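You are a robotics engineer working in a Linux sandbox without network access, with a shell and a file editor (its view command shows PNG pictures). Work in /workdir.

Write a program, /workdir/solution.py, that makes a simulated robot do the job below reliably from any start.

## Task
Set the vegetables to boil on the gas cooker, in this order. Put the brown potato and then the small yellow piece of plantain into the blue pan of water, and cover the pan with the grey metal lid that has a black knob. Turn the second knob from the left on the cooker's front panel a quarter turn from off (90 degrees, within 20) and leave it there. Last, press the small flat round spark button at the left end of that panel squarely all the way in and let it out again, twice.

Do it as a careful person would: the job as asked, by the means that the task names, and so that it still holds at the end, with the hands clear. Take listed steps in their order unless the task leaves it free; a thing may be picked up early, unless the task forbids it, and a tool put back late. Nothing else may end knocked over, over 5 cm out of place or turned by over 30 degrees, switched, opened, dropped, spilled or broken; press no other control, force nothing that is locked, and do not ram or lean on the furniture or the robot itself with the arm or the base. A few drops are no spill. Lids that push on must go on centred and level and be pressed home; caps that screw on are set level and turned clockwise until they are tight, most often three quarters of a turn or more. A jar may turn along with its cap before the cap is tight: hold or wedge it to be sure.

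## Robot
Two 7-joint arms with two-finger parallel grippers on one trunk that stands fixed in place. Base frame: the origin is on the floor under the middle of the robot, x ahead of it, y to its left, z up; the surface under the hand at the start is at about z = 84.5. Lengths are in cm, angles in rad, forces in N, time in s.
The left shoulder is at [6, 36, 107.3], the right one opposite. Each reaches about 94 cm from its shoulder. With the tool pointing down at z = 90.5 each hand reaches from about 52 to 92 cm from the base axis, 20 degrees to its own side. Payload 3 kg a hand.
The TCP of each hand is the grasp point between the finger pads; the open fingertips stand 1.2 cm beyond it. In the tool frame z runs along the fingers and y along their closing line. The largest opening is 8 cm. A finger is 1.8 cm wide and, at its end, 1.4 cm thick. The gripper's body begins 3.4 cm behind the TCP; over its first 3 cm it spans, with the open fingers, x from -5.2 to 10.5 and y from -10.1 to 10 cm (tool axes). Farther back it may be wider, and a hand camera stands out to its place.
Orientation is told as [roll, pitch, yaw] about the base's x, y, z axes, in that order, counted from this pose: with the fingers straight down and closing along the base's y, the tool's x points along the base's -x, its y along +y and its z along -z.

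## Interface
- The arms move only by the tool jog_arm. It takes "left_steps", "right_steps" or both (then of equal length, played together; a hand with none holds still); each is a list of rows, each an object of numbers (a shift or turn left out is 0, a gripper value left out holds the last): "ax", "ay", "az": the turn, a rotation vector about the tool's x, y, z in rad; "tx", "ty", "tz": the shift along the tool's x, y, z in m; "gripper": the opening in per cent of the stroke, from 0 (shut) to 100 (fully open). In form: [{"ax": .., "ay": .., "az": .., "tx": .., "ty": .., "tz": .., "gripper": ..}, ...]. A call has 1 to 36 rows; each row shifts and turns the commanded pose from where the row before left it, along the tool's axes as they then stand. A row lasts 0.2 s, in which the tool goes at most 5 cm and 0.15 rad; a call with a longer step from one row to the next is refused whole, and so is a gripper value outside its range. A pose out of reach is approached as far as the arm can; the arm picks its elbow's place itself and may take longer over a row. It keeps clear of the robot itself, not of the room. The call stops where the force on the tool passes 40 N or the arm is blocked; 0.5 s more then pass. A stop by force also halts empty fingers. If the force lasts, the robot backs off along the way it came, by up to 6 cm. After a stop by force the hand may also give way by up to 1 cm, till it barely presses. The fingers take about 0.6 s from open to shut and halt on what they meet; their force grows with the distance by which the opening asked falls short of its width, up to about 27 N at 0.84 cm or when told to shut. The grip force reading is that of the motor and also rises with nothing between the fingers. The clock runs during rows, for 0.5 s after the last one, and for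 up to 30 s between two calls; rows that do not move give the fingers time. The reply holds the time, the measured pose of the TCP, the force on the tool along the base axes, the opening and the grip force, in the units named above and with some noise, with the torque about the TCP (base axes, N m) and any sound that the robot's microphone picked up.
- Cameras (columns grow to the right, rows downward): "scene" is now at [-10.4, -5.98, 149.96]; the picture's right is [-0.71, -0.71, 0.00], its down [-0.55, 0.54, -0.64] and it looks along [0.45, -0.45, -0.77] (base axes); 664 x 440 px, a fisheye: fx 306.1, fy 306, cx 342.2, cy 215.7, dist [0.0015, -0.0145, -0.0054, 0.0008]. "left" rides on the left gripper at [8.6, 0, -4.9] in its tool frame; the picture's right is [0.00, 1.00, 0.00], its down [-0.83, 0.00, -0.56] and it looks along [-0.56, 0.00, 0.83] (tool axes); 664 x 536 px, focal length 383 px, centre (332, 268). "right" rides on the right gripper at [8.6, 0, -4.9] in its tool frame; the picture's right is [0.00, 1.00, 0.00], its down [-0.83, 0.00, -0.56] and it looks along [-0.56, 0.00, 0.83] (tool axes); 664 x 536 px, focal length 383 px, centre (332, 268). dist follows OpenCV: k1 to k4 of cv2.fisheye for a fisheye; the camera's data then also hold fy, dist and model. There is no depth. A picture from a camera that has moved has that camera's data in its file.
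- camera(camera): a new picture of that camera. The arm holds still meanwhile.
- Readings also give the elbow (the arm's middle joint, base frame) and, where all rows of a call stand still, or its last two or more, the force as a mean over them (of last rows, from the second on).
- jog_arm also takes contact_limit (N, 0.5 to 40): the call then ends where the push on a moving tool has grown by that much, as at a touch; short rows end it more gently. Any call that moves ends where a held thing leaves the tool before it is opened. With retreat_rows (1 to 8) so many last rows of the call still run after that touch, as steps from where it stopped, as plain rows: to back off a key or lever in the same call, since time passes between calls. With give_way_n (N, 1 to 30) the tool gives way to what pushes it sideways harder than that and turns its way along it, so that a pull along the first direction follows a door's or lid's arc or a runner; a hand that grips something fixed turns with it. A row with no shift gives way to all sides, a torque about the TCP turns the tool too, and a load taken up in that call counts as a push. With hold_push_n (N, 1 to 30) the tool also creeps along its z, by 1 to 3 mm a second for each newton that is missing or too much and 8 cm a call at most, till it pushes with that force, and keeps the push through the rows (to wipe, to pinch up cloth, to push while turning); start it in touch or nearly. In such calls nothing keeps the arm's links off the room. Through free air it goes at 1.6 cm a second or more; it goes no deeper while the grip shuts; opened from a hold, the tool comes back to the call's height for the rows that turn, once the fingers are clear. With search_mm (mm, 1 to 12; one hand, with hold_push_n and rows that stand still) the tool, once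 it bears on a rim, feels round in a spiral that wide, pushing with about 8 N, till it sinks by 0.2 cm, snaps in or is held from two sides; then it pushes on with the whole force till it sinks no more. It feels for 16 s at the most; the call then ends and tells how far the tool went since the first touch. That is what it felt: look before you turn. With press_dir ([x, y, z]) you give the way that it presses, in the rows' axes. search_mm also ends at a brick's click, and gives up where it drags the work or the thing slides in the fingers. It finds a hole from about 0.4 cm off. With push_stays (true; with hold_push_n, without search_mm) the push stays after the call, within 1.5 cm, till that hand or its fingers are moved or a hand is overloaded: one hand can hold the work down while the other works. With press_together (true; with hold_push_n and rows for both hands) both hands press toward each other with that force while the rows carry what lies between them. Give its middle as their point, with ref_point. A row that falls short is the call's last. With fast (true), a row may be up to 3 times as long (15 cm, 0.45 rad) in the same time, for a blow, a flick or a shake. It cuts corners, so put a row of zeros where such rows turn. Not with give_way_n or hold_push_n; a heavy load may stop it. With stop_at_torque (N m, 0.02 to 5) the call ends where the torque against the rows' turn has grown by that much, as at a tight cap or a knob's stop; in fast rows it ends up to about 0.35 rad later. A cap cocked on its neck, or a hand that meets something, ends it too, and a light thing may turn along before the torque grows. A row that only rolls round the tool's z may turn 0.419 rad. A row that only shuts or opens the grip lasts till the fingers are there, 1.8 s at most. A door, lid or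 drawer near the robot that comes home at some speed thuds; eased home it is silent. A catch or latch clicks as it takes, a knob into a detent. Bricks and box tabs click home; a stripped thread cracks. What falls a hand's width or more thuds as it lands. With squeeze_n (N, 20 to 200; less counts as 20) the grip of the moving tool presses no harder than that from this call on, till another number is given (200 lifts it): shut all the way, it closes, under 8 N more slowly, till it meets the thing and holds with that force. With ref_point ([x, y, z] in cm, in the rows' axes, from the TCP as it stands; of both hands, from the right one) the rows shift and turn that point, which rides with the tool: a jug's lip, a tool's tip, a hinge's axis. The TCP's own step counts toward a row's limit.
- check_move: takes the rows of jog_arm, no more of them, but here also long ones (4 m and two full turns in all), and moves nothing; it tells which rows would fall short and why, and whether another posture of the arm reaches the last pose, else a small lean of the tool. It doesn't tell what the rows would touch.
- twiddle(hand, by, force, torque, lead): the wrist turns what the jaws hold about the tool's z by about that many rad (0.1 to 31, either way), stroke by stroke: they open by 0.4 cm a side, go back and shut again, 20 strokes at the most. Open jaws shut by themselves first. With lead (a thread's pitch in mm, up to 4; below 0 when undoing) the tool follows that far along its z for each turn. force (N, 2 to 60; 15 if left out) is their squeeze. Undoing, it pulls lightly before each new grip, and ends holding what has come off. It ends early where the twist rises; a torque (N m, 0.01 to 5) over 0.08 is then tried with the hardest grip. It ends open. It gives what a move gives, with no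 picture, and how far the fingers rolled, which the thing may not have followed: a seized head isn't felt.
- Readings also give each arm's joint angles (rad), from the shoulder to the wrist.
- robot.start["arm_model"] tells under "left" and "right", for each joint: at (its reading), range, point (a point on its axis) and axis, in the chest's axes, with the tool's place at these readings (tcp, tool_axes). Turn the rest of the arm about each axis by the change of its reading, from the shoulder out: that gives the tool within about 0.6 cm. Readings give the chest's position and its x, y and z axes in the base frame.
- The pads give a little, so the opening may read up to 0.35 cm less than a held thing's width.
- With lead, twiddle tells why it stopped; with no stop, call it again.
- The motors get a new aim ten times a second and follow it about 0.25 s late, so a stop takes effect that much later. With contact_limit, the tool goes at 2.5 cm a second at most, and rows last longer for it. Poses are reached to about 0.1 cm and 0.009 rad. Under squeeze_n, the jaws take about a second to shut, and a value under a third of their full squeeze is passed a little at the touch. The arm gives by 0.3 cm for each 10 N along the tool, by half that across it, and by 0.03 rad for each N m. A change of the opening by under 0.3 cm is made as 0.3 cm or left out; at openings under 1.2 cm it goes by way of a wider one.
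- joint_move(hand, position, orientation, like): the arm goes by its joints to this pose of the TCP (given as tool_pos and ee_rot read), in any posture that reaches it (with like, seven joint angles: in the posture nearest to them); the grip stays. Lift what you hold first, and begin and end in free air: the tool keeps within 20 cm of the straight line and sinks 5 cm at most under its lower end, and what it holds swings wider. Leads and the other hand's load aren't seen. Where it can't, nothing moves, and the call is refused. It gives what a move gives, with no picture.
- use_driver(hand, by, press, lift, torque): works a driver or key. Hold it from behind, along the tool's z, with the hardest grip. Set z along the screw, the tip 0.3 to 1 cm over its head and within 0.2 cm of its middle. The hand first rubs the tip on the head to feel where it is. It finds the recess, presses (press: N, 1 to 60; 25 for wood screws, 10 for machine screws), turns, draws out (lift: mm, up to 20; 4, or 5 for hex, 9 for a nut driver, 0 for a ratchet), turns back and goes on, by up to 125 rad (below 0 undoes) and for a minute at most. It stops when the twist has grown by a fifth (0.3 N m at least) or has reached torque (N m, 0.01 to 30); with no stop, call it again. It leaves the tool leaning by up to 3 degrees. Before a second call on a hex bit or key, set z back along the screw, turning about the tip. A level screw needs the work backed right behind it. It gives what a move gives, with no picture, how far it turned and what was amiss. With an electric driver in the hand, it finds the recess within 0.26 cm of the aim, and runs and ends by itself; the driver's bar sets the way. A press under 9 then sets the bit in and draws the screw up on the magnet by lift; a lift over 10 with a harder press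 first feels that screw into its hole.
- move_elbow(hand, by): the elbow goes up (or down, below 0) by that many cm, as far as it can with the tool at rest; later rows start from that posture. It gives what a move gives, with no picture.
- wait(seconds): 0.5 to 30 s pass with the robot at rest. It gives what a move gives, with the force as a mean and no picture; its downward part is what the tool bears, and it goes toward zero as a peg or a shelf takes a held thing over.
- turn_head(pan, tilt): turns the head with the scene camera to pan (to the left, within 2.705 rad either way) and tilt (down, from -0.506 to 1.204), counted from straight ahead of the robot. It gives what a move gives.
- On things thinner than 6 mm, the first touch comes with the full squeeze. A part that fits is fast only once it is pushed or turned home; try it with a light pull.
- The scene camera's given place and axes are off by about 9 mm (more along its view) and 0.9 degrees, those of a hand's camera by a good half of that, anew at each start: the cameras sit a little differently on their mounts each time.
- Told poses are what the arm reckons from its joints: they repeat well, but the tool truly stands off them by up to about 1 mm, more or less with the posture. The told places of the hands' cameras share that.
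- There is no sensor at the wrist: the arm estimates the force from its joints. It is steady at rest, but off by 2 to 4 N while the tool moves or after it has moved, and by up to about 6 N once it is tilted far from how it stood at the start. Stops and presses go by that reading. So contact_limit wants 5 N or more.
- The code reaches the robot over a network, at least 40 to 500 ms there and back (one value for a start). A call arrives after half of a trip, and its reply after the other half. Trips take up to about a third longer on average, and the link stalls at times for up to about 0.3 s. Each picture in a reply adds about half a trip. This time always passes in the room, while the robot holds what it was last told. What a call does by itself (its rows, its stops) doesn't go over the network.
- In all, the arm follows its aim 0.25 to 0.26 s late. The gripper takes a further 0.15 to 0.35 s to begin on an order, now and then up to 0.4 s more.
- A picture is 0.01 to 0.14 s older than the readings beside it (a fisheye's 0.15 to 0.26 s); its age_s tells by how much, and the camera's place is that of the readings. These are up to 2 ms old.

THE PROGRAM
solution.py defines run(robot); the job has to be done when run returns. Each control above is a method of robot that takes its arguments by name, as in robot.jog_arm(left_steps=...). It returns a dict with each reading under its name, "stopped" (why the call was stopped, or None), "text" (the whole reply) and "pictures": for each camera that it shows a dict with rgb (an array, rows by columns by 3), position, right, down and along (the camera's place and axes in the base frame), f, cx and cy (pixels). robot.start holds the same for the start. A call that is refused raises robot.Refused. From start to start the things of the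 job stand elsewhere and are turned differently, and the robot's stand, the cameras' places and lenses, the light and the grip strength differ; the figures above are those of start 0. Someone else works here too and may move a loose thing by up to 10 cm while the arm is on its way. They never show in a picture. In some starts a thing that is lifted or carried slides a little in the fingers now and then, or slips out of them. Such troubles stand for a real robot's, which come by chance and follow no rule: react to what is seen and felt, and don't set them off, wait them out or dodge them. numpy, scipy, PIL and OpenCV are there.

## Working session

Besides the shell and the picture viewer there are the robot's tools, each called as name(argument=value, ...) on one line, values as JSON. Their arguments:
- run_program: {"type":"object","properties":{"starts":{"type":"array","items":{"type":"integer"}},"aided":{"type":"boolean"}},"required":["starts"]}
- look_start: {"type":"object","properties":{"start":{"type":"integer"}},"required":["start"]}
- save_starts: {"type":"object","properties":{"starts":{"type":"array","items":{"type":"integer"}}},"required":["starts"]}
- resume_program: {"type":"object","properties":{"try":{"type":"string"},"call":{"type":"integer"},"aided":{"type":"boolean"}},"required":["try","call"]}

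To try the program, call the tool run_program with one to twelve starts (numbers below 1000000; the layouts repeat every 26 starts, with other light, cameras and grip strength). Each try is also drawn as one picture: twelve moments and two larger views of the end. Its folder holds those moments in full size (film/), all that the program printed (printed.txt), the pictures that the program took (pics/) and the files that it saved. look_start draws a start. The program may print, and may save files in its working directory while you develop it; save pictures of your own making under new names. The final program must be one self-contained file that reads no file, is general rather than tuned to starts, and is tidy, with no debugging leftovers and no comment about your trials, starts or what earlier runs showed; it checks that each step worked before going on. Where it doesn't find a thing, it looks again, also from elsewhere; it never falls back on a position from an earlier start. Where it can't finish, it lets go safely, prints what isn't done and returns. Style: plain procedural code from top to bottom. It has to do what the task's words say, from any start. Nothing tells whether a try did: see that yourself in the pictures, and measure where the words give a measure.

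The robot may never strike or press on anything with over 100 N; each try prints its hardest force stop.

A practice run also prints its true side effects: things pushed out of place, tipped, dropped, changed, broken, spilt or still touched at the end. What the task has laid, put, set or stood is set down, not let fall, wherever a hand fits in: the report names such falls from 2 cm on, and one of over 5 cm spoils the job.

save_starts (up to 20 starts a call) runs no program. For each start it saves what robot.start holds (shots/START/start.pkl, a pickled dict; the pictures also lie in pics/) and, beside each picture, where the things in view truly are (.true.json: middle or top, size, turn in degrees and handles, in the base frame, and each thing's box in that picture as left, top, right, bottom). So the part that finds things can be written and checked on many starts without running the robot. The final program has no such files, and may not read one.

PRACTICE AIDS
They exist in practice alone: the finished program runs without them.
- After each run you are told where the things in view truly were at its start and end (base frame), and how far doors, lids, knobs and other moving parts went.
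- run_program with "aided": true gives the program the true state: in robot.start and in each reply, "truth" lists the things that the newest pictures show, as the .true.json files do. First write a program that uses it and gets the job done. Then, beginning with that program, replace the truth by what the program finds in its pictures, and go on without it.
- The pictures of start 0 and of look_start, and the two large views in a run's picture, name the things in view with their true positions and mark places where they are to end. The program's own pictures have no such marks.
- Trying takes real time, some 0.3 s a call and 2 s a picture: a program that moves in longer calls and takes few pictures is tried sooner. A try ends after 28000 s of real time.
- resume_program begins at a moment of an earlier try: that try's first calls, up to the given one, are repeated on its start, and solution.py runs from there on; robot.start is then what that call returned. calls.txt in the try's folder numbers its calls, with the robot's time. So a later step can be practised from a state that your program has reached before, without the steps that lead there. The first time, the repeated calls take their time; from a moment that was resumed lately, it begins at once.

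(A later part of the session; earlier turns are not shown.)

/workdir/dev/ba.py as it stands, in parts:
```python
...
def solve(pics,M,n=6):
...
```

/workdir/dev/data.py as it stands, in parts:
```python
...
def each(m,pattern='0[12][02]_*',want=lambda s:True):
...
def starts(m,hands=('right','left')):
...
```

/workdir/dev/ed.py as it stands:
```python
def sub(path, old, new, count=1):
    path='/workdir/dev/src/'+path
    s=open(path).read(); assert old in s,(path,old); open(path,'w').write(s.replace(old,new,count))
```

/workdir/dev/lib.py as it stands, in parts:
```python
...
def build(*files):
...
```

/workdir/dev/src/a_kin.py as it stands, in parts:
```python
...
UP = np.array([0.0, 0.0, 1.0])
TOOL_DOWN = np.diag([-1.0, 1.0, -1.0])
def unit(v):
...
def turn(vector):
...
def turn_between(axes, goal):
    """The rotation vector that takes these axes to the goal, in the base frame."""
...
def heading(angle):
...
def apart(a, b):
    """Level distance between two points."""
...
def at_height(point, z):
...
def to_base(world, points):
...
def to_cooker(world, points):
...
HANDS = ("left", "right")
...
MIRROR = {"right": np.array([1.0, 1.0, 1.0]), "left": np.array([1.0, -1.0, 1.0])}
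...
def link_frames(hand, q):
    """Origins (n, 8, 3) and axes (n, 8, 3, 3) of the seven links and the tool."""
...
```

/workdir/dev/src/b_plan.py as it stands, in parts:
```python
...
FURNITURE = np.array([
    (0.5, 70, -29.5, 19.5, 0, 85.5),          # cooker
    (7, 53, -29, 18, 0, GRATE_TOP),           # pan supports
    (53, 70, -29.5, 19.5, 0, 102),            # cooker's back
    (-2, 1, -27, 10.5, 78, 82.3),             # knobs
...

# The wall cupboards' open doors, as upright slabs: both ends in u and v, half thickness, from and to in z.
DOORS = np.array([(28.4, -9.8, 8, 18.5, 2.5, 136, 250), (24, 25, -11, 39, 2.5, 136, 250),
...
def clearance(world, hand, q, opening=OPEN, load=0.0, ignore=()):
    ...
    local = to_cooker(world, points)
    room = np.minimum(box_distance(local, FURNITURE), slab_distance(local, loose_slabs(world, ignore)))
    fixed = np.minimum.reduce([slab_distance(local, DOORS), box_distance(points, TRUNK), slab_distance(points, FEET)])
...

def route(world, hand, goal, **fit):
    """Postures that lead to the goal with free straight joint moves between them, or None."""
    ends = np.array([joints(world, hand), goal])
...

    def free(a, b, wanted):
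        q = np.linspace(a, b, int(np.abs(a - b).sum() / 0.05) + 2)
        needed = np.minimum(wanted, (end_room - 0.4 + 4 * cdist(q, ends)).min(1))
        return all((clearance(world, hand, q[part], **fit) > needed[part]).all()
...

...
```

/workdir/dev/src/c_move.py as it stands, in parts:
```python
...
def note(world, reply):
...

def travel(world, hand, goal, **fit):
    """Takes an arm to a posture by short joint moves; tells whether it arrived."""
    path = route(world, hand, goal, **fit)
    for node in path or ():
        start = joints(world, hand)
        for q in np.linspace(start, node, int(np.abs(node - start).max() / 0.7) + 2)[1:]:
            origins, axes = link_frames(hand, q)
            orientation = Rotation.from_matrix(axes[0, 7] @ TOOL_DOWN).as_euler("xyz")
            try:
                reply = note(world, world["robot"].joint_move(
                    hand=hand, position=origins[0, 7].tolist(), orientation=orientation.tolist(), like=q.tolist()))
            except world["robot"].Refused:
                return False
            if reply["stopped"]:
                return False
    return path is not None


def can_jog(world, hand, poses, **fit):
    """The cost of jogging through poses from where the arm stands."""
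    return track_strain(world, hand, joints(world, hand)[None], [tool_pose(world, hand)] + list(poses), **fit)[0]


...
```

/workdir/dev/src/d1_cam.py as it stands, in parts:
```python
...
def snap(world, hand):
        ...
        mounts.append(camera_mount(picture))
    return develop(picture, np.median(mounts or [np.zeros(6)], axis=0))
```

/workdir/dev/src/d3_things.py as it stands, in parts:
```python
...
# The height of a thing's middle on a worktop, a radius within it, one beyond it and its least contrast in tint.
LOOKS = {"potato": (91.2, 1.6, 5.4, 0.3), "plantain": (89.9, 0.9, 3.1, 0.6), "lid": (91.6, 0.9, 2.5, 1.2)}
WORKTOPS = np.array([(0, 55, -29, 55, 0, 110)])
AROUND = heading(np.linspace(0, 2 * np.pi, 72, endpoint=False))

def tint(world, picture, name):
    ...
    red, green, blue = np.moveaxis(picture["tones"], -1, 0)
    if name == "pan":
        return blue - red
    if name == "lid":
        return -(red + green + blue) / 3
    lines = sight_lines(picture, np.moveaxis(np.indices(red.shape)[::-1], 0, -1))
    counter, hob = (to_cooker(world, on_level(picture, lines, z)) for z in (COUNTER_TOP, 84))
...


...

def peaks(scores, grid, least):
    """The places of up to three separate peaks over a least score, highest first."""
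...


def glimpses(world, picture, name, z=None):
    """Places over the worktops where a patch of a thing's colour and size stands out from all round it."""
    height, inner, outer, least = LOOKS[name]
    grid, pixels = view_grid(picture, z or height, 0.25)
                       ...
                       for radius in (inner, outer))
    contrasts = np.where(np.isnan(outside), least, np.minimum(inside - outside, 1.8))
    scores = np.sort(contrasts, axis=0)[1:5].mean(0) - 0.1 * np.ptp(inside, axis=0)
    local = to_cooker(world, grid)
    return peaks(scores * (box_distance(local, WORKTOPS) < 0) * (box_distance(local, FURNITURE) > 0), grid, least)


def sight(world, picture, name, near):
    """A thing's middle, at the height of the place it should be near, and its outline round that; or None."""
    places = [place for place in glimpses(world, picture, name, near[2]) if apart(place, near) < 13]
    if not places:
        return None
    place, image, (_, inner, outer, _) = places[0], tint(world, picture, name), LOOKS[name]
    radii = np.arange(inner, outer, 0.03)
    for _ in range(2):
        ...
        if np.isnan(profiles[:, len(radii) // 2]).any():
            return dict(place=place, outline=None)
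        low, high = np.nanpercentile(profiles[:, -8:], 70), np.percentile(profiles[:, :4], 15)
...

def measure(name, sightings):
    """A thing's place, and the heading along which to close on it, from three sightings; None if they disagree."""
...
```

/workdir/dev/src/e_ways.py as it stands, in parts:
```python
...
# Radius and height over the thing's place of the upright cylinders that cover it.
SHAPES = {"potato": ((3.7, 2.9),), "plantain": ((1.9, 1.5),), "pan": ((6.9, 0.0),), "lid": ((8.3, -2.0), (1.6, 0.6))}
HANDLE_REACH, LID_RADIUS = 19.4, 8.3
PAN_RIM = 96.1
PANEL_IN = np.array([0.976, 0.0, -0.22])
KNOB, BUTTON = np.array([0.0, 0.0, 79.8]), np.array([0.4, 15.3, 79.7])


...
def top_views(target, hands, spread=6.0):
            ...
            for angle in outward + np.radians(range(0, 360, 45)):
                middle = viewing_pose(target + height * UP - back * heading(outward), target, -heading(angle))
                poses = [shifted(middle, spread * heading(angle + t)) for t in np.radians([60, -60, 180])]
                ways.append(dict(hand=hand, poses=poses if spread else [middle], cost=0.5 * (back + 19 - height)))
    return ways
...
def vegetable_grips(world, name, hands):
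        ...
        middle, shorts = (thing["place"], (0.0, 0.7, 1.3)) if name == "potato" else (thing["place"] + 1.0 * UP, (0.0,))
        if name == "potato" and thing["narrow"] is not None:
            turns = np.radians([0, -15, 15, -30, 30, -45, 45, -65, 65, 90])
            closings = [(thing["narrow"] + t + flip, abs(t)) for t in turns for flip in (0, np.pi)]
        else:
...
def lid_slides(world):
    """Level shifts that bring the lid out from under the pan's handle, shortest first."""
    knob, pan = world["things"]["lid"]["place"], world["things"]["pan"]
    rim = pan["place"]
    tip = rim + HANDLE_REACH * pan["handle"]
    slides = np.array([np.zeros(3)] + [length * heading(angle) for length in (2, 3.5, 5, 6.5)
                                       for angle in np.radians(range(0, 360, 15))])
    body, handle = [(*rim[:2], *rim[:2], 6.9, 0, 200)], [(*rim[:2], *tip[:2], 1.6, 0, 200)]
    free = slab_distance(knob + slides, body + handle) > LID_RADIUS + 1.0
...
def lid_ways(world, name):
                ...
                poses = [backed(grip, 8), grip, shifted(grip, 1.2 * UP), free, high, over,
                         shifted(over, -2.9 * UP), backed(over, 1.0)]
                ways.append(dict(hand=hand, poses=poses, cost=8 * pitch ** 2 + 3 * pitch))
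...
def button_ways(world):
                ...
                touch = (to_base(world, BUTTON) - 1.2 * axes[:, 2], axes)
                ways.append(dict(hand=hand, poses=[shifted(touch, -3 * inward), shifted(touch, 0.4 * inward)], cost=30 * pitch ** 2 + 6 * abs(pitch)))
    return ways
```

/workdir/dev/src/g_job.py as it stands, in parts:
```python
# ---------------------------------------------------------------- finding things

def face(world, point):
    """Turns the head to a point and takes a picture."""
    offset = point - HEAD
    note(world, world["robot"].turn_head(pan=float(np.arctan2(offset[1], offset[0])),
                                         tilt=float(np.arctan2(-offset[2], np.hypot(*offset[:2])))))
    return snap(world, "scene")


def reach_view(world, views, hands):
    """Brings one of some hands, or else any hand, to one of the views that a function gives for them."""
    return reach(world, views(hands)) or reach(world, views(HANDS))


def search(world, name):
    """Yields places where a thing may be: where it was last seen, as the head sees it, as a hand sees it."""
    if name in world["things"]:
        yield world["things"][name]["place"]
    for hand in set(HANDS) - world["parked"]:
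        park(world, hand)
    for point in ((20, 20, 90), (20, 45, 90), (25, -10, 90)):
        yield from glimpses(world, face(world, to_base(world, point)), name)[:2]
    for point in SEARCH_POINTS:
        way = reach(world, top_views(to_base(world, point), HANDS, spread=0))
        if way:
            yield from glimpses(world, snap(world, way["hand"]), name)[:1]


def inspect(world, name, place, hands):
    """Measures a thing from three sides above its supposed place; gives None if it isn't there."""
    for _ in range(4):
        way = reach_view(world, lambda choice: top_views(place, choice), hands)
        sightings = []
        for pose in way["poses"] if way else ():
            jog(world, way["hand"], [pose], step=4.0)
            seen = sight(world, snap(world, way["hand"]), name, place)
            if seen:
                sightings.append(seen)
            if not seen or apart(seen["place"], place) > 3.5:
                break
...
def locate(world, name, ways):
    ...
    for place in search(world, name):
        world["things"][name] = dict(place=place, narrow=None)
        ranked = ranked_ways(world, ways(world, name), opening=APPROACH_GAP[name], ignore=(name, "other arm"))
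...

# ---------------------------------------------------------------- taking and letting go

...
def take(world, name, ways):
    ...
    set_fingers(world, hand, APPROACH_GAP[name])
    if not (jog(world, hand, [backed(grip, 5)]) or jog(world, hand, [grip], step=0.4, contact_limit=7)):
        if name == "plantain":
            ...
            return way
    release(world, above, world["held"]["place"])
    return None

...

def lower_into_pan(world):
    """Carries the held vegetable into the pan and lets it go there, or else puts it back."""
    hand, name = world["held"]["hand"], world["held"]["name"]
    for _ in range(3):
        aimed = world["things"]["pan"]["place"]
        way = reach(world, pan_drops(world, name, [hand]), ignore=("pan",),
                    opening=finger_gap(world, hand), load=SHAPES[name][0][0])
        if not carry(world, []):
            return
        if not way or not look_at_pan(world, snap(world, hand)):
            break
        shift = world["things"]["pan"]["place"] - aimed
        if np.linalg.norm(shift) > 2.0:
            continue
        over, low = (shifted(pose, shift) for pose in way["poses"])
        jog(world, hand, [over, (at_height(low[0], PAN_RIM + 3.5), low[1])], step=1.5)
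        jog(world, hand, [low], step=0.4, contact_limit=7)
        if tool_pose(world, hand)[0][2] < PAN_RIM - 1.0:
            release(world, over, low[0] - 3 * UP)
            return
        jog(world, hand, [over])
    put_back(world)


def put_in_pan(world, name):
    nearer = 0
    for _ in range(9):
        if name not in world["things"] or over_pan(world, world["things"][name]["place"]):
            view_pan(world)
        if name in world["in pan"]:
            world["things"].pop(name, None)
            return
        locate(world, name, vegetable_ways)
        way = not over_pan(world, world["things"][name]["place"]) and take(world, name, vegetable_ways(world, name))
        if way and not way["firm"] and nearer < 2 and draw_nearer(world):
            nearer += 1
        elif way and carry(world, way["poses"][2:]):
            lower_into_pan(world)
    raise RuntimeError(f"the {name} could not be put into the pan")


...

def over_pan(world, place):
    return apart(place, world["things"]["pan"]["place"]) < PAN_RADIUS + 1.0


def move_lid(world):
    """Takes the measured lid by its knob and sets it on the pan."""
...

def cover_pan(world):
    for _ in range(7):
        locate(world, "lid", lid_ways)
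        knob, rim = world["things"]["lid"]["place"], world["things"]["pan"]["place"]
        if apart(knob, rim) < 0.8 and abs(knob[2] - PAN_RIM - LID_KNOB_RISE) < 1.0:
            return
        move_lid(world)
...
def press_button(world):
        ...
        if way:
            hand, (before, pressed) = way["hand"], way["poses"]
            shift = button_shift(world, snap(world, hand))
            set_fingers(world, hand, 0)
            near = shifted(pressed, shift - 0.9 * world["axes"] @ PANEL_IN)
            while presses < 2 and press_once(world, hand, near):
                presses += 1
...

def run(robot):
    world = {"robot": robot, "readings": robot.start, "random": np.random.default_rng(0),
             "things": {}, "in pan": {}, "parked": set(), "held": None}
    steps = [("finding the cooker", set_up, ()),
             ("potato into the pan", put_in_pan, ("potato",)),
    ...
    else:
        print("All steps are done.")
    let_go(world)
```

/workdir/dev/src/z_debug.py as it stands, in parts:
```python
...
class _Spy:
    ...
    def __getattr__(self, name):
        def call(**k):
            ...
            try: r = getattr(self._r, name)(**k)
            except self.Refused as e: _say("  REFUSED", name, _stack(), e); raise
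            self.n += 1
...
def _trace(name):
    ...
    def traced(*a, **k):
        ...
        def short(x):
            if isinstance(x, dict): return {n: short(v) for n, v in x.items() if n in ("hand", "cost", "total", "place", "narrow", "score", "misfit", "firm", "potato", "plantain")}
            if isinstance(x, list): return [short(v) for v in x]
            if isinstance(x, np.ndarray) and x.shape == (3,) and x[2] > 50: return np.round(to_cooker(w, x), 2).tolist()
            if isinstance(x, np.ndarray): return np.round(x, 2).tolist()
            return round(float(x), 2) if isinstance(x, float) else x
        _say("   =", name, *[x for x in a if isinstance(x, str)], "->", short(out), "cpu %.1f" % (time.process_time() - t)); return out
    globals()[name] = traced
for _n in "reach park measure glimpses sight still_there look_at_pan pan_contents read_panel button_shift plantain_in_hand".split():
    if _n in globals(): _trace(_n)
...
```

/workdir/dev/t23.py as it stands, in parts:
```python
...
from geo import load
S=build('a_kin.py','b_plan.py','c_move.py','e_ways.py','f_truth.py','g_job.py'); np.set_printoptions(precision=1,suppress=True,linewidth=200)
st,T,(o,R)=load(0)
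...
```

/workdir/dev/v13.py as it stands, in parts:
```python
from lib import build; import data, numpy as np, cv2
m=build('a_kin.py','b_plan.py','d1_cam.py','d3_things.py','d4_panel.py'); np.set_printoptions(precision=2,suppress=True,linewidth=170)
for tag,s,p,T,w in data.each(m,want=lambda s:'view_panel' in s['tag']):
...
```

resume_program(try="022_start19", call=103, aided=true)

```text
start 19: the program ran to its end; ended at 210 s after 38 calls; force stops 0; side effects: none; picture: runs/026_start19/film.png
truly, at the start (base frame, cm): potato middle [90.8, -42.2, 91.2], turned -41.0 degrees; milk pan middle [47.8, -61.1, 91.9], turned -135.0 degrees; fried plantain piece middle [67.5, -38.5, 89.9], turned 79.0 degrees; pot lid middle [41.4, -78.1, 89.9], turned -135.0 degrees; front left ring knob middle [35.2, -47.5, 79.8], turned to 0.0 degrees (shut 0.0, open 150.0); spark button middle [46.6, -37.3, 79.6], slid to -0.0 (shut 0.0, open 0.3); back left ring knob middle [40.9, -41.8, 79.8], turned to 0.0 degrees (shut 0.0, open 150.0)
truly, at the end (base frame, cm): milk pan middle [47.8, -61.1, 91.9], turned -135.0 degrees; pot lid middle [52.7, -56.1, 98.4], turned -136.0 degrees
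truly, parts that move: front left ring knob turns from 0 (shut) to 150 (open) degrees: 0 at the start, 0 to 0 on the way, 0 at the end; spark button slides from 0 (shut) to 3 (open) mm: -0 at the start, -0 to -0 on the way, -0 at the end; back left ring knob turns from 0 (shut) to 150 (open) degrees: 0 at the start, 0 to 0 on the way, 0 at the end; sink cupboard right door turns from 0 (shut) to 105 (open) degrees: 0 at the start, 0 to 0 on the way, 0 at the end
ok  [ 0.46  0.56 -0.03  1.9   0.26  0.75 -0.13] [-21.  58.  84.] c 3.5 end 7.7 furn 10.1 other 4.5 trunk 18.5
ok  [ 0.69  0.44 -0.11  1.9   0.06  0.94  0.09] [-21.  50.  90.] c 3.5 end 6.0 furn 10.1 other 4.5 trunk 17.6
ok  [ 0.32  0.74  0.12  1.91  0.69  1.09 -0.43] [-28.  46.  76.] c 3.5 end 9.9 furn 10.1 other 4.5 trunk 18.5
ok  [ 0.51  0.73  0.01  1.87  0.6   0.78 -0.31] [-21.  49.  76.] c 3.3 end 5.6 furn 10.1 other 4.3 trunk 18.5
ok  [ 0.61  0.55  0.11  1.89  0.63  0.63 -0.4 ] [-14.  40.  87.] c 3.5 end 4.4 furn 8.1 other 4.5 trunk 18.5
ok  [ 0.64  0.63  0.09  1.65  0.24  0.94 -0.14] [-12.  40.  89.] c 2.9 end 2.9 furn 6.4 other 4.0 trunk 18.5
ok  [ 0.74  0.34 -0.22  2.03  0.28  0.66 -0.09] [-19.  53.  94.] c 3.5 end 8.0 furn 10.1 other 4.5 trunk 15.5
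ok  [ 0.66  0.47  0.13  1.79  0.57  0.75 -0.08] [-11.  34.  96.] c 3.5 end 4.6 furn 9.6 other 4.5 trunk 16.2
ok  [ 0.76  0.48 -0.23  2.16  0.23  0.65 -0.09] [-28.  53.  81.] c 3.5 end 4.7 furn 10.1 other 4.5 trunk 18.3
ok  [ 0.39  0.36  0.24  2.26  0.43  0.58 -0.14] [-27.  44.  84.] c 3.5 end 5.4 furn 10.1 other 4.5 trunk 17.3
ok  [ 0.63  0.55  0.06  1.83  0.27  0.73 -0.23] [-14.  43.  88.] c 3.5 end 4.3 furn 8.2 other 4.5 trunk 18.5
ok  [ 0.46  0.75  0.    1.72  0.85  0.77 -0.26] [-14.  54.  80.] c 3.4 end 7.0 furn 6.2 other 4.4 trunk 18.5
ok  [ 0.56  0.69  0.19  1.93  0.37  0.9  -0.31] [-25.  35.  77.] c 3.1 end 3.4 furn 10.1 other 4.1 trunk 18.5
ok  [ 0.48  0.68  0.39  1.71  0.61  0.45 -0.23] [-6. 33. 91.] c 3.4 end 4.5 furn 5.1 other 4.4 trunk 18.5
ok  [ 0.61  0.6   0.14  1.99  0.58  1.06 -0.17] [-28.  32.  80.] c 3.4 end 3.7 furn 10.1 other 4.4 trunk 18.5
ok  [0.68 0.6  0.02 1.89 0.28 0.51 0.01] [-14.  44.  84.] c 2.9 end 2.9 furn 7.2 other 3.9 trunk 18.5
ok  [0.53 0.69 0.17 1.97 0.23 0.61 0.33] [-22.  41.  75.] c 3.3 end 4.2 furn 10.1 other 4.3 trunk 18.5
ok  [ 0.45  0.62  0.16  1.65  0.61  0.7  -0.05] [-7. 48. 93.] c 3.5 end 6.5 furn 7.7 other 4.5 trunk 18.5
ok  [ 0.29  0.62 -0.24  2.06  0.29  0.84 -0.28] [-42.  72.  76.] c 3.5 end 13.7 furn 10.1 other 4.5 trunk 18.5
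```

```bash
cd /workdir/dev; cat > src/d2_hob.py <<'E'
# ---------------------------------------------------------------- seeing the cooker

HOB = np.array([29.85, -5.3, 87.35])          # the middle of the pan supports
KNOB, BUTTON = np.array([0.0, 0.0, 79.8]), np.array([0.4, 15.3, 79.7])
PANEL_IN, PANEL_UP, PANEL_LEFT = np.array([(0.976, 0.0, -0.22), (0.22, 0.0, 0.976), (0.0, 1.0, 0.0)])
KNOB_STEP, KNOB_TOP, MARK_RADIUS = 8.0, 1.75, 1.21


def support_bars():
    """The black bars of the pan supports, as pairs of level points from the hob's middle."""
    bars = []
    for burner in itertools.product((-11.45, 11.45), (-11.75, 11.75)):
        for u, v in itertools.product((-1, 0, 1), repeat=2):
            rim = np.array([u * (10.8 if u * burner[0] > 0 else 11.45), v * 10.9])
            if u and v:
                bars += [(burner + rim, burner + rim * share) for share in ((0.37, 0.37), (0, 1), (1, 0))]
            elif u or v:
                bars.append((burner + rim, burner + rim * 0.21))
    return np.array(bars)


def match_hob(picture, middle, half, step, yaws):
    """The best match of the pan supports round a place, facing the robot: its score, middle and yaw."""
    grid = level_grid(at_height(middle, HOB[2]), half + 33, step)
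    light = values_at(picture["tones"].mean(2), project(picture, grid))
    disc = cv2.getStructuringElement(cv2.MORPH_ELLIPSE, (int(0.8 / step) * 2 + 1,) * 2)
    ridges = np.minimum(cv2.morphologyEx(np.nan_to_num(light), cv2.MORPH_BLACKHAT, disc), 0.6) * np.isfinite(light)
    size, matches = round(33 / step), []
    places = grid[size:-size, size:-size]
    for yaw in yaws:
        pattern = np.zeros((2 * size + 1,) * 2, np.uint8)
        bars = (support_bars() @ turn(yaw * UP)[:2, :2].T / step + size) * 16
        cv2.polylines(pattern, np.round(bars).astype(np.int32), False, 255, 1, cv2.LINE_AA, shift=4)
        pattern = gaussian_filter(pattern / np.float32(255), 0.3 / step)
        pattern -= gaussian_filter(pattern, 1.0 / step)
        scores = cv2.matchTemplate(ridges, pattern / np.maximum(pattern, 0).sum(), cv2.TM_CCORR)
        scores *= unit(places[..., :2]) @ heading(yaw)[:2] > 0.6
        matches.append((scores.max(), places.reshape(-1, 3)[scores.argmax()], yaw))
    return max(matches, key=lambda match: match[0])


def find_hob(picture):
    """How well a picture shows the hob, with the origin and the axes that it gives to the cooker's frame."""
    _, middle, yaw = match_hob(picture, picture["position"], 85, 0.4, np.radians(np.arange(-90, 90, 2)))
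    score, middle, yaw = match_hob(picture, middle, 1.5, 0.1, yaw + np.radians(np.arange(-2, 2, 0.25)))
    return score, middle - turn(yaw * UP) @ HOB, turn(yaw * UP)


def red_mark(world, picture, top):
    """The column and row of the red mark near the middle of a knob's top, or None."""
    pixels = project(picture, to_base(world, top + level_grid(0, 3.2, 0.04)[..., :2] @ [PANEL_LEFT, PANEL_UP]))
    red, green, blue = np.moveaxis(values_at(np.log(picture["rgb"] + np.float32(6)), pixels), -1, 0)
    redness = cv2.morphologyEx(np.nan_to_num(red - np.maximum(green, blue)), cv2.MORPH_TOPHAT, np.ones((13, 13)))
    redness = gaussian_filter(redness, 1.5)
    patches = label(redness > redness.max() / 2)[0]
    mark = patches == patches.flat[redness.argmax()]
    return pixels[mark].mean(0) if redness.max() > 0.2 and 60 < mark.sum() < 280 else None


def read_panel(world, picture):
    """Sets the cooker's frame right by the first and third knobs; gives the second one's angle, or None."""
    tops = KNOB - KNOB_TOP * PANEL_IN + KNOB_STEP * np.outer((1, -1, 0), PANEL_LEFT)
    marks = [red_mark(world, picture, top) for top in tops]
    if any(mark is None for mark in marks):
        return None

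    def frame(x):
        return dict(origin=to_base(world, x[:3]), axes=world["axes"] @ turn(x[3] * UP))

    def misfits(x):
        pointers = np.array([PANEL_UP, PANEL_UP, np.cos(x[4]) * PANEL_UP - np.sin(x[4]) * PANEL_LEFT])
        return np.r_[(project(picture, to_base(frame(x), tops + MARK_RADIUS * pointers)) - marks).ravel(), 4 * x[2]]

    fit = least_squares(misfits, [0, 0, 0, 0, np.pi / 3])
    if np.abs(fit.fun).max() > 4:
        return None
    world.update(frame(fit.x * [1, 1, 0, 1, 1]))
    return fit.x[4]
E
rm src/d4_panel.py
python - <<'E'
s=open('src/d3_things.py').read()
s=s[:s.index('def measure')]
s=s.replace('''def glimpses(world, picture, name, z=None):
    """Places over the worktops where a patch of a thing's colour and size stands out from all round it."""
''','''def glimpse(world, picture, name, z=None):
    """The place over a worktop where a patch of a thing's colour and size stands out most, or None."""
''')
a=s.index('def peaks'); b=s.index('def glimpse')
s=s[:a]+s[b:]
s=s.replace('''    contrasts = np.where(np.isnan(outside), least, np.minimum(inside - outside, 1.8))
    scores = np.sort(contrasts, axis=0)[1:5].mean(0) - 0.1 * np.ptp(inside, axis=0)
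    local = to_cooker(world, grid)
    return peaks(scores * (box_distance(local, WORKTOPS) < 0) * (box_distance(local, FURNITURE) > 0), grid, least)
''','''    contrasts = np.sort(np.minimum(inside - outside, 1.8), axis=0)
    scores = np.nan_to_num(contrasts[1:5].mean(0) - 0.1 * np.ptp(inside, axis=0)) * np.isfinite(contrasts[10])
    local = to_cooker(world, grid)
    scores *= (box_distance(local, WORKTOPS) < 0) & (box_distance(local, FURNITURE) > 0)
    return grid.reshape(-1, 3)[scores.argmax()] if scores.max() > least else None
''')
s=s.replace('''    places = [place for place in glimpses(world, picture, name, near[2]) if apart(place, near) < 13]
    if not places:
        return None
    place, image, (_, inner, outer, _) = places[0], tint(world, picture, name), LOOKS[name]
''','''    place = glimpse(world, picture, name, near[2])
    if place is None:
        return None
    image, (_, inner, outer, _) = tint(world, picture, name), LOOKS[name]
''')
s=s.replace('''"""A thing's middle, at the height of the place it should be near, and its outline round that; or None."""''','''"""Where a thing's middle shows at the height of a place, with its outline if all of it shows; or None."""''')
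s=s.replace('return dict(place=place, outline=None)','return dict(place=place, outline=None, eye=picture["position"])')
s=s.replace('''WORKTOPS = np.array([(0, 55, -29, 55, 0, 110)])
''','''RISE = {"potato": 0.7, "plantain": -0.2, "lid": 0.1}        # of a thing's middle over that of its outlines
''')
s=s.replace('"lid": (91.6,','"lid": (91.7,')
s=s.replace('''    if name == "pan":
        return blue - red
''','')
s+='''def widths_and_slants(place, sightings):
    """A thing's width along each level heading, and how far from opposite the fingers would touch it there."""
    rises, spans = [], []
    for seen in sightings:
        line = seen["place"] - seen["eye"]
        rises.append(-AROUND @ line / line[2])
        outline = seen["outline"] * (place[2] - seen["eye"][2]) / line[2]
        spans.append(np.ptp(outline @ unit(AROUND + rises[-1][:, None] * UP).T, axis=0))
    spans, rise = gaussian_filter1d(spans, 2, mode="wrap"), np.mean(rises, axis=0)
    upward = ((rises - rise) * spans).sum(0) / ((rises - rise) ** 2).sum(0)
    widths = spans.mean(0) - upward * rise
    sideways = (np.roll(widths, 1) - np.roll(widths, -1)) * len(AROUND) / (4 * np.pi)
    return widths, np.hypot(upward, sideways) / widths


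def measure(name, sightings):
    """A thing's place, and the heading to close along if that matters, from three sightings that agree; or None."""
    eyes = np.array([seen["eye"] for seen in sightings])
    lines = unit(np.array([seen["place"] for seen in sightings]) - eyes)
    across = np.eye(3) - lines[:, :, None] * lines[:, None]
    place = np.linalg.solve(across.sum(0), np.einsum("nij,nj->i", across, eyes))
    misfit = np.linalg.norm(np.cross(lines, place - eyes), axis=1).max()
    widths, slants = widths_and_slants(place, sightings)
    if misfit > 0.7 or not 85 < place[2] < 103 or not 0.65 < widths.min() / WIDTH[name] < 1.3:
        return None
    closing = None
    if name == "potato":
        closing = 2 * np.pi * (slants + 0.15 * widths).argmin() / len(AROUND)
    elif name == "plantain" and widths.min() < WIDTH[name] - 0.35:
        closing = 2 * np.pi * widths.argmin() / len(AROUND) + np.pi / 2
    return dict(place=place + RISE[name] * UP, closing=closing)


def pan_rim(picture):
    """The middle of the pan's blue rim, or None where it doesn't show."""
    grid, pixels = view_grid(picture, PAN_RIM, 0.15)
    blue = picture["tones"][..., 2] - picture["tones"][..., 0]
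    level = np.nan_to_num(np.clip(values_at(blue, pixels), 0, 0.6))
    rings = (cv2.dilate(level, np.ones((3, 3))), PAN_RADIUS + 0.1), (-level, PAN_RADIUS - 0.7)
    scores = sum(np.roll(image, -np.round(radius / 0.15 * way[1::-1]).astype(int), (0, 1))
                 for way in AROUND[::2] for image, radius in rings)
    place = grid.reshape(-1, 3)[scores.argmax()]
    radii = PAN_RADIUS + np.arange(-0.9, 0.7, 0.02)
    extent, slope = steepest_rise(values_at(blue, project(picture, place + radii[:, None] * AROUND[:, None])), radii)
    edge = (place + extent[:, None] * AROUND)[:, :2]
    fit = least_squares(lambda x: np.where(slope > 0.8, np.linalg.norm(edge - x, axis=1) - PAN_RADIUS, 1), place[:2],
                        loss="cauchy", f_scale=0.1)
    return at_height(fit.x, PAN_RIM) if (np.abs(fit.fun) < 0.2).sum() > 26 else None


def pan_handle(pictures, rim):
    """The heading of the pan's handle: a bright stem and then a black bar."""
    ways = heading(np.radians(np.arange(0, 360, 2.0)))[:, None]
    spine, scores = rim - 0.8 * UP + np.arange(8.5, 20, 0.5)[:, None] * ways, 0
    for picture in pictures:
        light = np.array([values_at(picture["tones"].mean(2), project(picture, spine + side * np.cross(UP, ways)))
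                          for side in (-1.6, -0.7, 0, 0.7, 1.6)])
        contrasts = np.minimum(light[0], light[4]) - light[1:4].mean(0)
        contrasts[:, :4] = light[1:4, :, :2].max((0, 2))[:, None] - light[1:4, :, 4:8].mean(0) - 0.5
        scores += np.nan_to_num(np.clip(contrasts, -0.6, 1.0)).sum(1)
    return ways[gaussian_filter1d(scores, 1, mode="wrap").argmax(), 0]


def plantain_in_hand(world, hand):
    position, axes = tool_pose(world, hand)
    picture = snap(world, hand)
    pixels = project(picture, position + level_grid(0, 0.7, 0.1) @ picture["axes"].T + 0.8 * axes[:, 2])
    red, green, blue = np.median(values_at(picture["tones"], pixels), axis=(0, 1))
    return green - blue > 0.8 and green - (red + blue) / 2 > 0.1
'''
open('src/d3_things.py','w').write(s)

import sys; sys.path.insert(0,'/workdir/dev')
from ed import sub
# the room
sub('b_plan.py','''# The wall cupboards' open doors''','''# The space over the hob and the counter where the loose things may be.
WORKTOPS = np.array([(0, 55, -29, 52, 0, 96.5), (0, 15, 52, 64, 0, 96.5)])

# The wall cupboards' open doors''')
sub('d3_things.py','(box_distance(local, WORKTOPS) < 0)','(box_distance(local * [1, 1, 0.5], WORKTOPS) < 0)')
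sub('b_plan.py','''        if name == "pan":
            tip = to_cooker(world, thing["place"] + HANDLE_REACH * thing["handle"])
            slabs.append((u, v, tip[0], tip[1], 1.5, z - 2.3, z))
    return slabs
''','''        if name == "pan" and "handle" in thing:
            tip = to_cooker(world, thing["place"] + HANDLE_REACH * thing["handle"])
            slabs.append((u, v, tip[0], tip[1], 1.5, z - 2.3, z))
        elif name == "pan":
            slabs.append((u, v, u, v, HANDLE_REACH + 1.5, z - 2.3, z))
    return slabs


def missing(world):
    """The names of the loose things whose places aren't known."""
    known = (*world["things"], *world["in pan"], world["held"] and world["held"]["name"])
    return [name for name in SHAPES if name not in known]
''')
sub('b_plan.py','''    room = np.minimum(box_distance(local, FURNITURE), slab''','''    boxes = np.vstack([FURNITURE, WORKTOPS]) if missing(world) else FURNITURE
    room = np.minimum(box_distance(local, boxes), slab''')
sub('b_plan.py','''def route(world, hand, goal, **fit):
    """Postures that lead to the goal with free straight joint moves between them, or None."""''','''def route(world, hand, goal, shunned, **fit):
    """Postures that lead to the goal by free straight joint moves, past some shunned postures; or None."""''')
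sub('b_plan.py','''        needed = np.minimum(wanted,''','''        if shunned and cdist(q, shunned).min() < 0.12:
            return False
        needed = np.minimum(wanted,''')
s=open('src/c_move.py').read()
a=s.index('def travel'); b=s.index('def can_jog')
s=s[:a]+'''def travel(world, hand, goal, **fit):
    """Takes an arm to a posture by short joint moves, round those that are refused; tells whether it arrived."""
    shunned = []
    for stride in (0.7, 0.3, 0.3, 0.2):
        path = route(world, hand, goal, shunned[1:], **fit)
        if path is None:
            break
        try:
            for q in np.vstack([np.linspace(a, b, int(np.abs(b - a).max() / stride) + 2)[1:]
                                for a, b in zip([joints(world, hand)] + path, path)]):
                origins, axes = link_frames(hand, q)
                orientation = Rotation.from_matrix(axes[0, 7] @ TOOL_DOWN).as_euler("xyz")
                if note(world, world["robot"].joint_move(hand=hand, position=origins[0, 7].tolist(),
                                                         orientation=orientation.tolist(), like=q.tolist()))["stopped"]:
                    return False
            return True
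        except world["robot"].Refused:
            shunned.append(q)
    return False


'''+s[b:]
open('src/c_move.py','w').write(s)
# ways
sub('e_ways.py','''HANDLE_REACH, LID_RADIUS = 19.4, 8.3
PAN_RIM = 96.1
PANEL_IN = np.array([0.976, 0.0, -0.22])
KNOB, BUTTON = np.array([0.0, 0.0, 79.8]), np.array([0.4, 15.3, 79.7])
''','''HANDLE_REACH, LID_RADIUS = 19.4, 8.3
APPROACH_GAP = {"potato": 8.0, "plantain": 6.0, "lid": 5.5}
''')
sub('e_ways.py','"pan": ((6.9, 0.0),)','"pan": ((7.1, 0.0),)')
sub('e_ways.py','*rim[:2], 6.9, 0, 200)','*rim[:2], 7.1, 0, 200)')
sub('e_ways.py','''                middle = viewing_pose(target + height * UP - back * heading(outward), target, -heading(angle))
                poses = [shifted(middle, spread * heading(angle + t)) for t in np.radians([60, -60, 180])]
                ways.append(dict(hand=hand, poses=poses if spread else [middle], cost=0.5 * (back + 19 - height)))''','''                eye = target + height * UP - back * heading(outward)
                poses = [viewing_pose(eye + shift, target + 0.6 * shift - heading(angle), -heading(angle))
                         for shift in spread * heading(angle + np.radians([60, -60, 180]))]
                ways.append(dict(hand=hand, poses=poses if spread else poses[:1], cost=0.5 * (back + 19 - height)))''')
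sub('e_ways.py','''        if name == "potato" and thing["narrow"] is not None:
            turns = np.radians([0, -15, 15, -30, 30, -45, 45, -65, 65, 90])
            closings = [(thing["narrow"] + t + flip, abs(t)) for t in turns for flip in (0, np.pi)]''','''        if thing.get("closing") is not None:
            turns = np.radians([0, -15, 15, -30, 30, -45, 45, -65, 65, 90])
            closings = [(thing["closing"] + t + flip, abs(t)) for t in turns for flip in (0, np.pi)]''')
sub('e_ways.py','shifted(over, -2.9 * UP), backed(over, 1.0)]','shifted(over, -3.5 * UP), backed(over, 1.0)]')
sub('e_ways.py','''                ways.append(dict(hand=hand, poses=[shifted(touch, -3 * inward), shifted(touch, 0.4 * inward)], cost=30 * pitch ** 2 + 6 * abs(pitch)))''','''                poses = [shifted(touch, depth * inward) for depth in (-3, -0.6, 0.4)]
                ways.append(dict(hand=hand, poses=poses, cost=30 * pitch ** 2 + 6 * abs(pitch)))''')

s=open('src/g_job.py').read()
b=s.index('# ---------------------------------------------------------------- taking and letting go')
s='''# ---------------------------------------------------------------- finding things

# Places in the cooker's frame from over which the hands see the counter and then the hob.
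SEARCH_POINTS = [(12, 36, 97), (32, 37, 97), (8, 54, 97), (38, 6, 97), (38, -16, 97), (16, -16, 97), (18, 2, 97)]


def first_pictures(world):
    """Yields the hands' pictures of the start, then others with each hand swung outward."""
    for hand in HANDS:
        picture = world["robot"].start["pictures"][hand]
        world["mounts"][hand].append(camera_mount(picture))
        yield develop(picture, world["mounts"][hand][0])
    for hand in HANDS[::-1]:
        position, axes = tool_pose(world, hand)
        for angle in (0.6, 1.2):
            jog(world, hand, [(position, turn(-MIRROR[hand][1] * angle * UP) @ axes)])
            yield snap(world, hand)


def notice(world, picture, names):
    """Notes the places of those of some things that a picture shows where they weren't known to be."""
    for name in names:
        place = pan_rim(picture) if name == "pan" else glimpse(world, picture, name)
        if place is not None and (name not in world["things"] or apart(place, world["things"][name]["place"]) > 1.5):
            world["things"][name] = dict(place=place)


def search(world, name):
    """Yields where a thing is supposed to be; while it isn't there, looks over the worktops for it."""
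    for point in [None] + 2 * SEARCH_POINTS[::1 if name in ("potato", "plantain") else -1]:
        way = point and reach(world, top_views(to_base(world, point), HANDS, spread=0))
        if way:
            notice(world, snap(world, way["hand"]), missing(world))
        if name in world["things"]:
            yield world["things"][name]["place"]
            del world["things"][name]
    raise RuntimeError(f"the {name} was not found")


def survey(world):
    """Finds the cooker, and roughly where the loose things are."""
    pictures, hobs = [], []
    for picture in first_pictures(world):
        pictures.append(picture)
        hobs.append(find_hob(picture))
        score, world["origin"], world["axes"] = max(hobs, key=lambda hob: hob[0])
        if score > 0.19 and len(pictures) > 1:
            break
    if score < 0.11:
        del world["origin"]
        raise RuntimeError("the cooker was not found")
    for picture in pictures[::-1]:
        notice(world, picture, missing(world))
    for name in missing(world):
        next(search(world, name))


def reach_view(world, views, hands):
    """Brings one of some hands, or else any hand, to one of the views that a function gives for them."""
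    return reach(world, views(hands)) or reach(world, views(HANDS))


def look_round(world, place, hands):
    """Yields pictures of a place from three sides above it."""
    way = reach_view(world, lambda choice: top_views(place, choice), hands)
    for pose in way["poses"] if way else ():
        jog(world, way["hand"], [pose], step=4.0)
        yield snap(world, way["hand"])


def inspect(world, name, place, hands):
    """Measures a thing that should be near a place, noting its neighbours; gives None if it isn't there."""
    for _ in range(4):
        sightings = []
        for picture in look_round(world, place, hands):
            notice(world, picture, {"pan", "potato", "plantain"} - {name, *world["in pan"]})
            sightings.append(sight(world, picture, name, place))
            if not sightings[-1] or apart(sightings[-1]["place"], place) > 3.5:
                break
        sightings = [seen for seen in sightings if seen]
        whole = [seen for seen in sightings if seen["outline"] is not None]
        thing = measure(name, whole) if len(whole) == 3 else None
        if thing or not sightings:
            return thing
        place = world["things"][name]["place"] = sightings[-1]["place"]
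    return None


def locate(world, name, ways):
    """Finds and measures a thing, with the hand that is best placed for the given ways to take it."""
    for place in search(world, name):
        ranked = ranked_ways(world, ways(world, name), opening=APPROACH_GAP[name], ignore=(name, "other arm"))
        thing = inspect(world, name, place, [ranked[0]["hand"]] if ranked else HANDS)
        if thing:
            world["things"][name] = thing
            return


def view_pan(world):
    """Measures the pan from above, and notes which vegetables lie in it."""
    for place in search(world, "pan"):
        for _ in range(2):
            pictures = list(look_round(world, place, HANDS))
            rims = [rim for rim in map(pan_rim, pictures) if rim is not None]
            if not rims:
                break
            aimed, place = place, np.mean(rims, axis=0)
            if len(rims) > 1 and apart(aimed, place) < 3.0:
                world["things"]["pan"] = dict(place=place, handle=pan_handle(pictures, place))
                for name, picture in itertools.product(("potato", "plantain"), pictures):
                    seen = glimpse(world, picture, name)
                    if seen is not None and over_pan(world, seen):
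                        world["in pan"][name] = seen
                return


def over_pan(world, place):
    return apart(place, world["things"]["pan"]["place"]) < PAN_RADIUS


def still_there(world, hand, name):
    """Whether a look from the hand shows the thing where it was measured."""
    place = world["things"][name]["place"]
    seen = sight(world, snap(world, hand), name, place)
    if seen and np.linalg.norm(np.cross(unit(seen["place"] - seen["eye"]), place - seen["eye"])) > 0.25 * WIDTH[name]:
        world["things"][name] = dict(place=seen["place"])
        return False
    return bool(seen)


'''+s[b:]
s=s.replace('''def over_pan(world, place):
    return apart(place, world["things"]["pan"]["place"]) < PAN_RADIUS + 1.0


''','')
s=s.replace('dict(place=place, narrow=None)','dict(place=place)')
s=s.replace('''    if not (jog(world, hand, [backed(grip, 5)]) or jog(world, hand, [grip], step=0.4, contact_limit=7)):''','''    if (not jog(world, hand, [backed(grip, 5)]) and still_there(world, hand, name)
            and not jog(world, hand, [grip], step=0.4, contact_limit=7)):''')
s=s.replace('''    release(world, above, world["held"]["place"])
    return None''','''    release(world, above, world["things"][name]["place"])
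    return None''')
a=s.index('def lower_into_pan'); b=s.index('def cover_pan')
s=s[:a]+'''def lower_into_pan(world):
    """Carries the held vegetable into the pan and lets it go there, or else puts it back."""
    hand, name, pan = world["held"]["hand"], world["held"]["name"], world["things"]["pan"]
    for _ in range(3):
        way = reach(world, pan_drops(world, name, [hand]), ignore=("pan",),
                    opening=finger_gap(world, hand), load=SHAPES[name][0][0])
        if not carry(world, []):
            return
        rim = pan_rim(snap(world, hand)) if way else None
        if rim is None:
            break
        if apart(rim, pan["place"]) > 1.3:
            pan["place"] = rim
            continue
        over, low = way["poses"]
        jog(world, hand, [(at_height(low[0], PAN_RIM + 3.5), low[1])], step=1.5)
        jog(world, hand, [low], step=0.4, contact_limit=7)
        if tool_pose(world, hand)[0][2] < PAN_RIM - 1.0:
            release(world, over, at_height(low[0], LOOKS[name][0]))
            return
        jog(world, hand, [over])
    put_back(world)
    del pan["handle"]


def put_in_pan(world, name):
    nearer = 0
    for _ in range(10):
        if "handle" not in world["things"]["pan"] or over_pan(world, world["things"][name]["place"]):
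            view_pan(world)
        if name not in world["in pan"]:
            locate(world, name, vegetable_ways)
            if over_pan(world, world["things"][name]["place"]):
                world["in pan"][name] = world["things"][name]["place"]
        if name in world["in pan"]:
            del world["things"][name]
            return
        way = "handle" in world["things"]["pan"] and take(world, name, vegetable_ways(world, name))
        if way and not way["firm"] and nearer < 2 and draw_nearer(world):
            nearer += 1
        elif way and carry(world, way["poses"][2:]):
            lower_into_pan(world)
    raise RuntimeError(f"the {name} could not be put into the pan")


# ---------------------------------------------------------------- the lid

def move_lid(world):
    """Takes the measured lid by its knob and sets it on the pan, or back if it doesn't come to rest there."""
    way = take(world, "lid", lid_ways(world, "lid"))
    if not way:
        return
    above, grip, raised, free, high, over, low, clear = way["poses"]
    if not (carry(world, [raised, free, high, over]) and carry(world, [low], step=0.2, contact_limit=6)):
        return
    if tool_pose(world, way["hand"])[0][2] > low[0][2] + 0.25:
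        release(world, clear, world["things"]["pan"]["place"] + LID_KNOB_RISE * UP)
    elif carry(world, [over, high, free, raised]) and carry(world, [grip], step=0.2, contact_limit=6):
        release(world, above, world["held"]["place"])
        view_pan(world)


'''+s[b:]
s=s.replace('''        locate(world, "lid", lid_ways)
''','''        locate(world, "lid", lid_ways)
        if "handle" not in world["things"]["pan"]:
            view_pan(world)
''')
s=s.replace('''            hand, (before, pressed) = way["hand"], way["poses"]
            shift = button_shift(world, snap(world, hand))
            set_fingers(world, hand, 0)
            near = shifted(pressed, shift - 0.9 * world["axes"] @ PANEL_IN)
''','''            hand, (before, near, _) = way["hand"], way["poses"]
            set_fingers(world, hand, 0)
''')
s=s.replace('''"things": {}, "in pan": {}, "parked": set(), "held": None}
    steps = [("finding the cooker", set_up, ()),''','''"mounts": {hand: [] for hand in HANDS}, "things": {}, "in pan": {}, "parked": set(), "held": None}
    steps = [("finding the things", survey, ()),''')
s=s.replace('''            break
    else:
        print("All steps are done.")
    let_go(world)''','''            break
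    else:
        print("All steps are done.")
    if "origin" in world:
        let_go(world)''')
open('src/g_job.py','w').write(s)
sub('e_ways.py','''    knob, pan = world["things"]["lid"]["place"], world["things"]["pan"]
    rim = pan["place"]
    tip = rim + HANDLE_REACH * pan["handle"]''','''    knob, pan = world["things"]["lid"]["place"], world["things"]["pan"]
    rim = pan["place"]
    tip = rim + HANDLE_REACH * pan.get("handle", 0)''')
sub('d1_cam.py','np.median(mounts or [np.zeros(6)], axis=0)','np.median(mounts, axis=0)')
# debug wrapper
sub('z_debug.py','_say("  REFUSED", name, _stack(), e); raise','_say("  REFUSED", name, _stack(), e, k.get("hand"), np.round(k.get("like", 0), 2).tolist(), [joints(w, h).round(2).tolist() for h in HANDS]); raise')
s=open('src/z_debug.py').read()
a=s.index('for _n in "reach'); b=s.index('def run(robot)')
s=s[:a]+'''for _n in "reach park measure glimpse sight still_there pan_rim pan_handle read_panel plantain_in_hand find_hob".split():
    if _n in globals(): _trace(_n)
_plain_survey = survey
def survey(world):
    _DEBUG["world"] = world; _plain_survey(world); _say("   = origin", world["origin"], np.degrees(np.arctan2(world["axes"][1, 0], world["axes"][0, 0])))
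'''+s[b:]
s=s.replace('"narrow"','"closing"').replace('x[2] > 50: return','x[2] > 50 and "origin" in w: return').replace('if isinstance(x, list): return','if isinstance(x, (list, tuple)): return').replace("isinstance(x, float)","isinstance(x, (float, np.floating))")
open('src/z_debug.py','w').write(s)
E
cat > all.sh <<'E'
#!/bin/bash
cd /workdir/dev; ./mk.sh a_kin.py b_plan.py c_move.py d1_cam.py d2_hob.py d3_things.py e_ways.py g_job.py "$@"
E
chmod +x all.sh; ./all.sh z_debug.py; wc -l ../solution.py
cat > v14.py <<'E'
from lib import build; import data, numpy as np, cv2, itertools
m=build('a_kin.py','b_plan.py','d1_cam.py','d2_hob.py','d3_things.py'); np.set_printoptions(precision=2,suppress=True,linewidth=170)
rng=np.random.default_rng(0)
for tag,s,p,T,w in data.each(m,want=lambda s:'view_panel' in s['tag']):
    o,R=w['origin'],w['axes']; w['origin']=o+np.r_[rng.uniform(-1,1,2),0]; w['axes']=R@m.turn(m.UP*0.015)
    a=m.read_panel(w,p); print(tag,T['front left ring knob']['now'],a and round(np.degrees(a),1),(w['origin']-o)@R,np.degrees(m.turn_between(R,w['axes'])[2]).round(1),end=' | ')
print()
print(sorted((round(float(m.find_hob(p)[0]),2),tag) for tag,s,p,T,w in data.starts(m,('right',)) if int(tag[1:-1])%26 in (0,1,19,13,14)))
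E
python v14.py
```

```text
1432 ../solution.py
012/0/24 0.0 -1.0 [-0.04 -0.01  0.  ] 0.2 | 012/0/25 0.0 -0.8 [-0.03 -0.02  0.  ] 0.1 | 012/0/26 0.0 -1.2 [-0.07 -0.04  0.  ] 0.3 | 012/0/27 0.0 -0.3 [-0.04 -0.01  0.  ] -0.1 | 012/0/28 0.0 -0.9 [-0.04 -0.05  0.  ] 0.1 | 012/13/28 0.0 -0.9 [-0.03  0.11  0.  ] 0.5 | 012/13/29 88.8 89.6 [0.11 0.12 0.  ] 0.1 | 012/16/24 0.0 1.6 [-0.05  0.21  0.  ] -0.2 | 012/16/25 89.9 90.3 [0.15 0.11 0.  ] -0.0 | 022/0/24 0.0 -0.7 [ 0.   -0.01  0.  ] -0.0 | 022/0/25 0.0 -1.0 [-0.05 -0.03  0.  ] 0.1 | 022/0/26 90.3 90.4 [-0.09 -0.08  0.  ] 0.1 | 022/1/24 0.0 -0.5 [0.21 0.1  0.  ] 0.3 | 022/1/25 89.6 90.5 [0.19 0.1  0.  ] 0.0 | 022/11/24 0.0 -2.0 [ 0.05 -0.09  0.  ] 0.3 | 022/11/25 89.8 89.6 [ 0.09 -0.02  0.  ] 0.7 | 022/36/30 0.0 -0.4 [ 0.06 -0.02  0.  ] -0.0 | 022/36/31 90.0 90.3 [ 0.1 -0.   0. ] 0.1 | 022/4/30 0.0 -0.8 [-0.09  0.01  0.  ] 0.7 | 022/4/31 90.0 91.2 [-0.09  0.    0.  ] 0.2 | 
[(0.07, 's157r'), (0.08, 's105r'), (0.08, 's183r'), (0.08, 's27r'), (0.08, 's79r'), (0.09, 's53r'), (0.12, 's131r'), (0.15, 's45r'), (0.18, 's97r'), (0.19, 's104r'), (0.21, 's123r'), (0.21, 's26r'), (0.21, 's40r'), (0.22, 's130r'), (0.23, 's149r'), (0.24, 's0r'), (0.24, 's19r'), (0.24, 's71r'), (0.26, 's14r'), (0.26, 's78r'), (0.27, 's13r'), (0.27, 's52r'), (0.28, 's1r'), (0.28, 's39r'), (0.28, 's65r')]
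```

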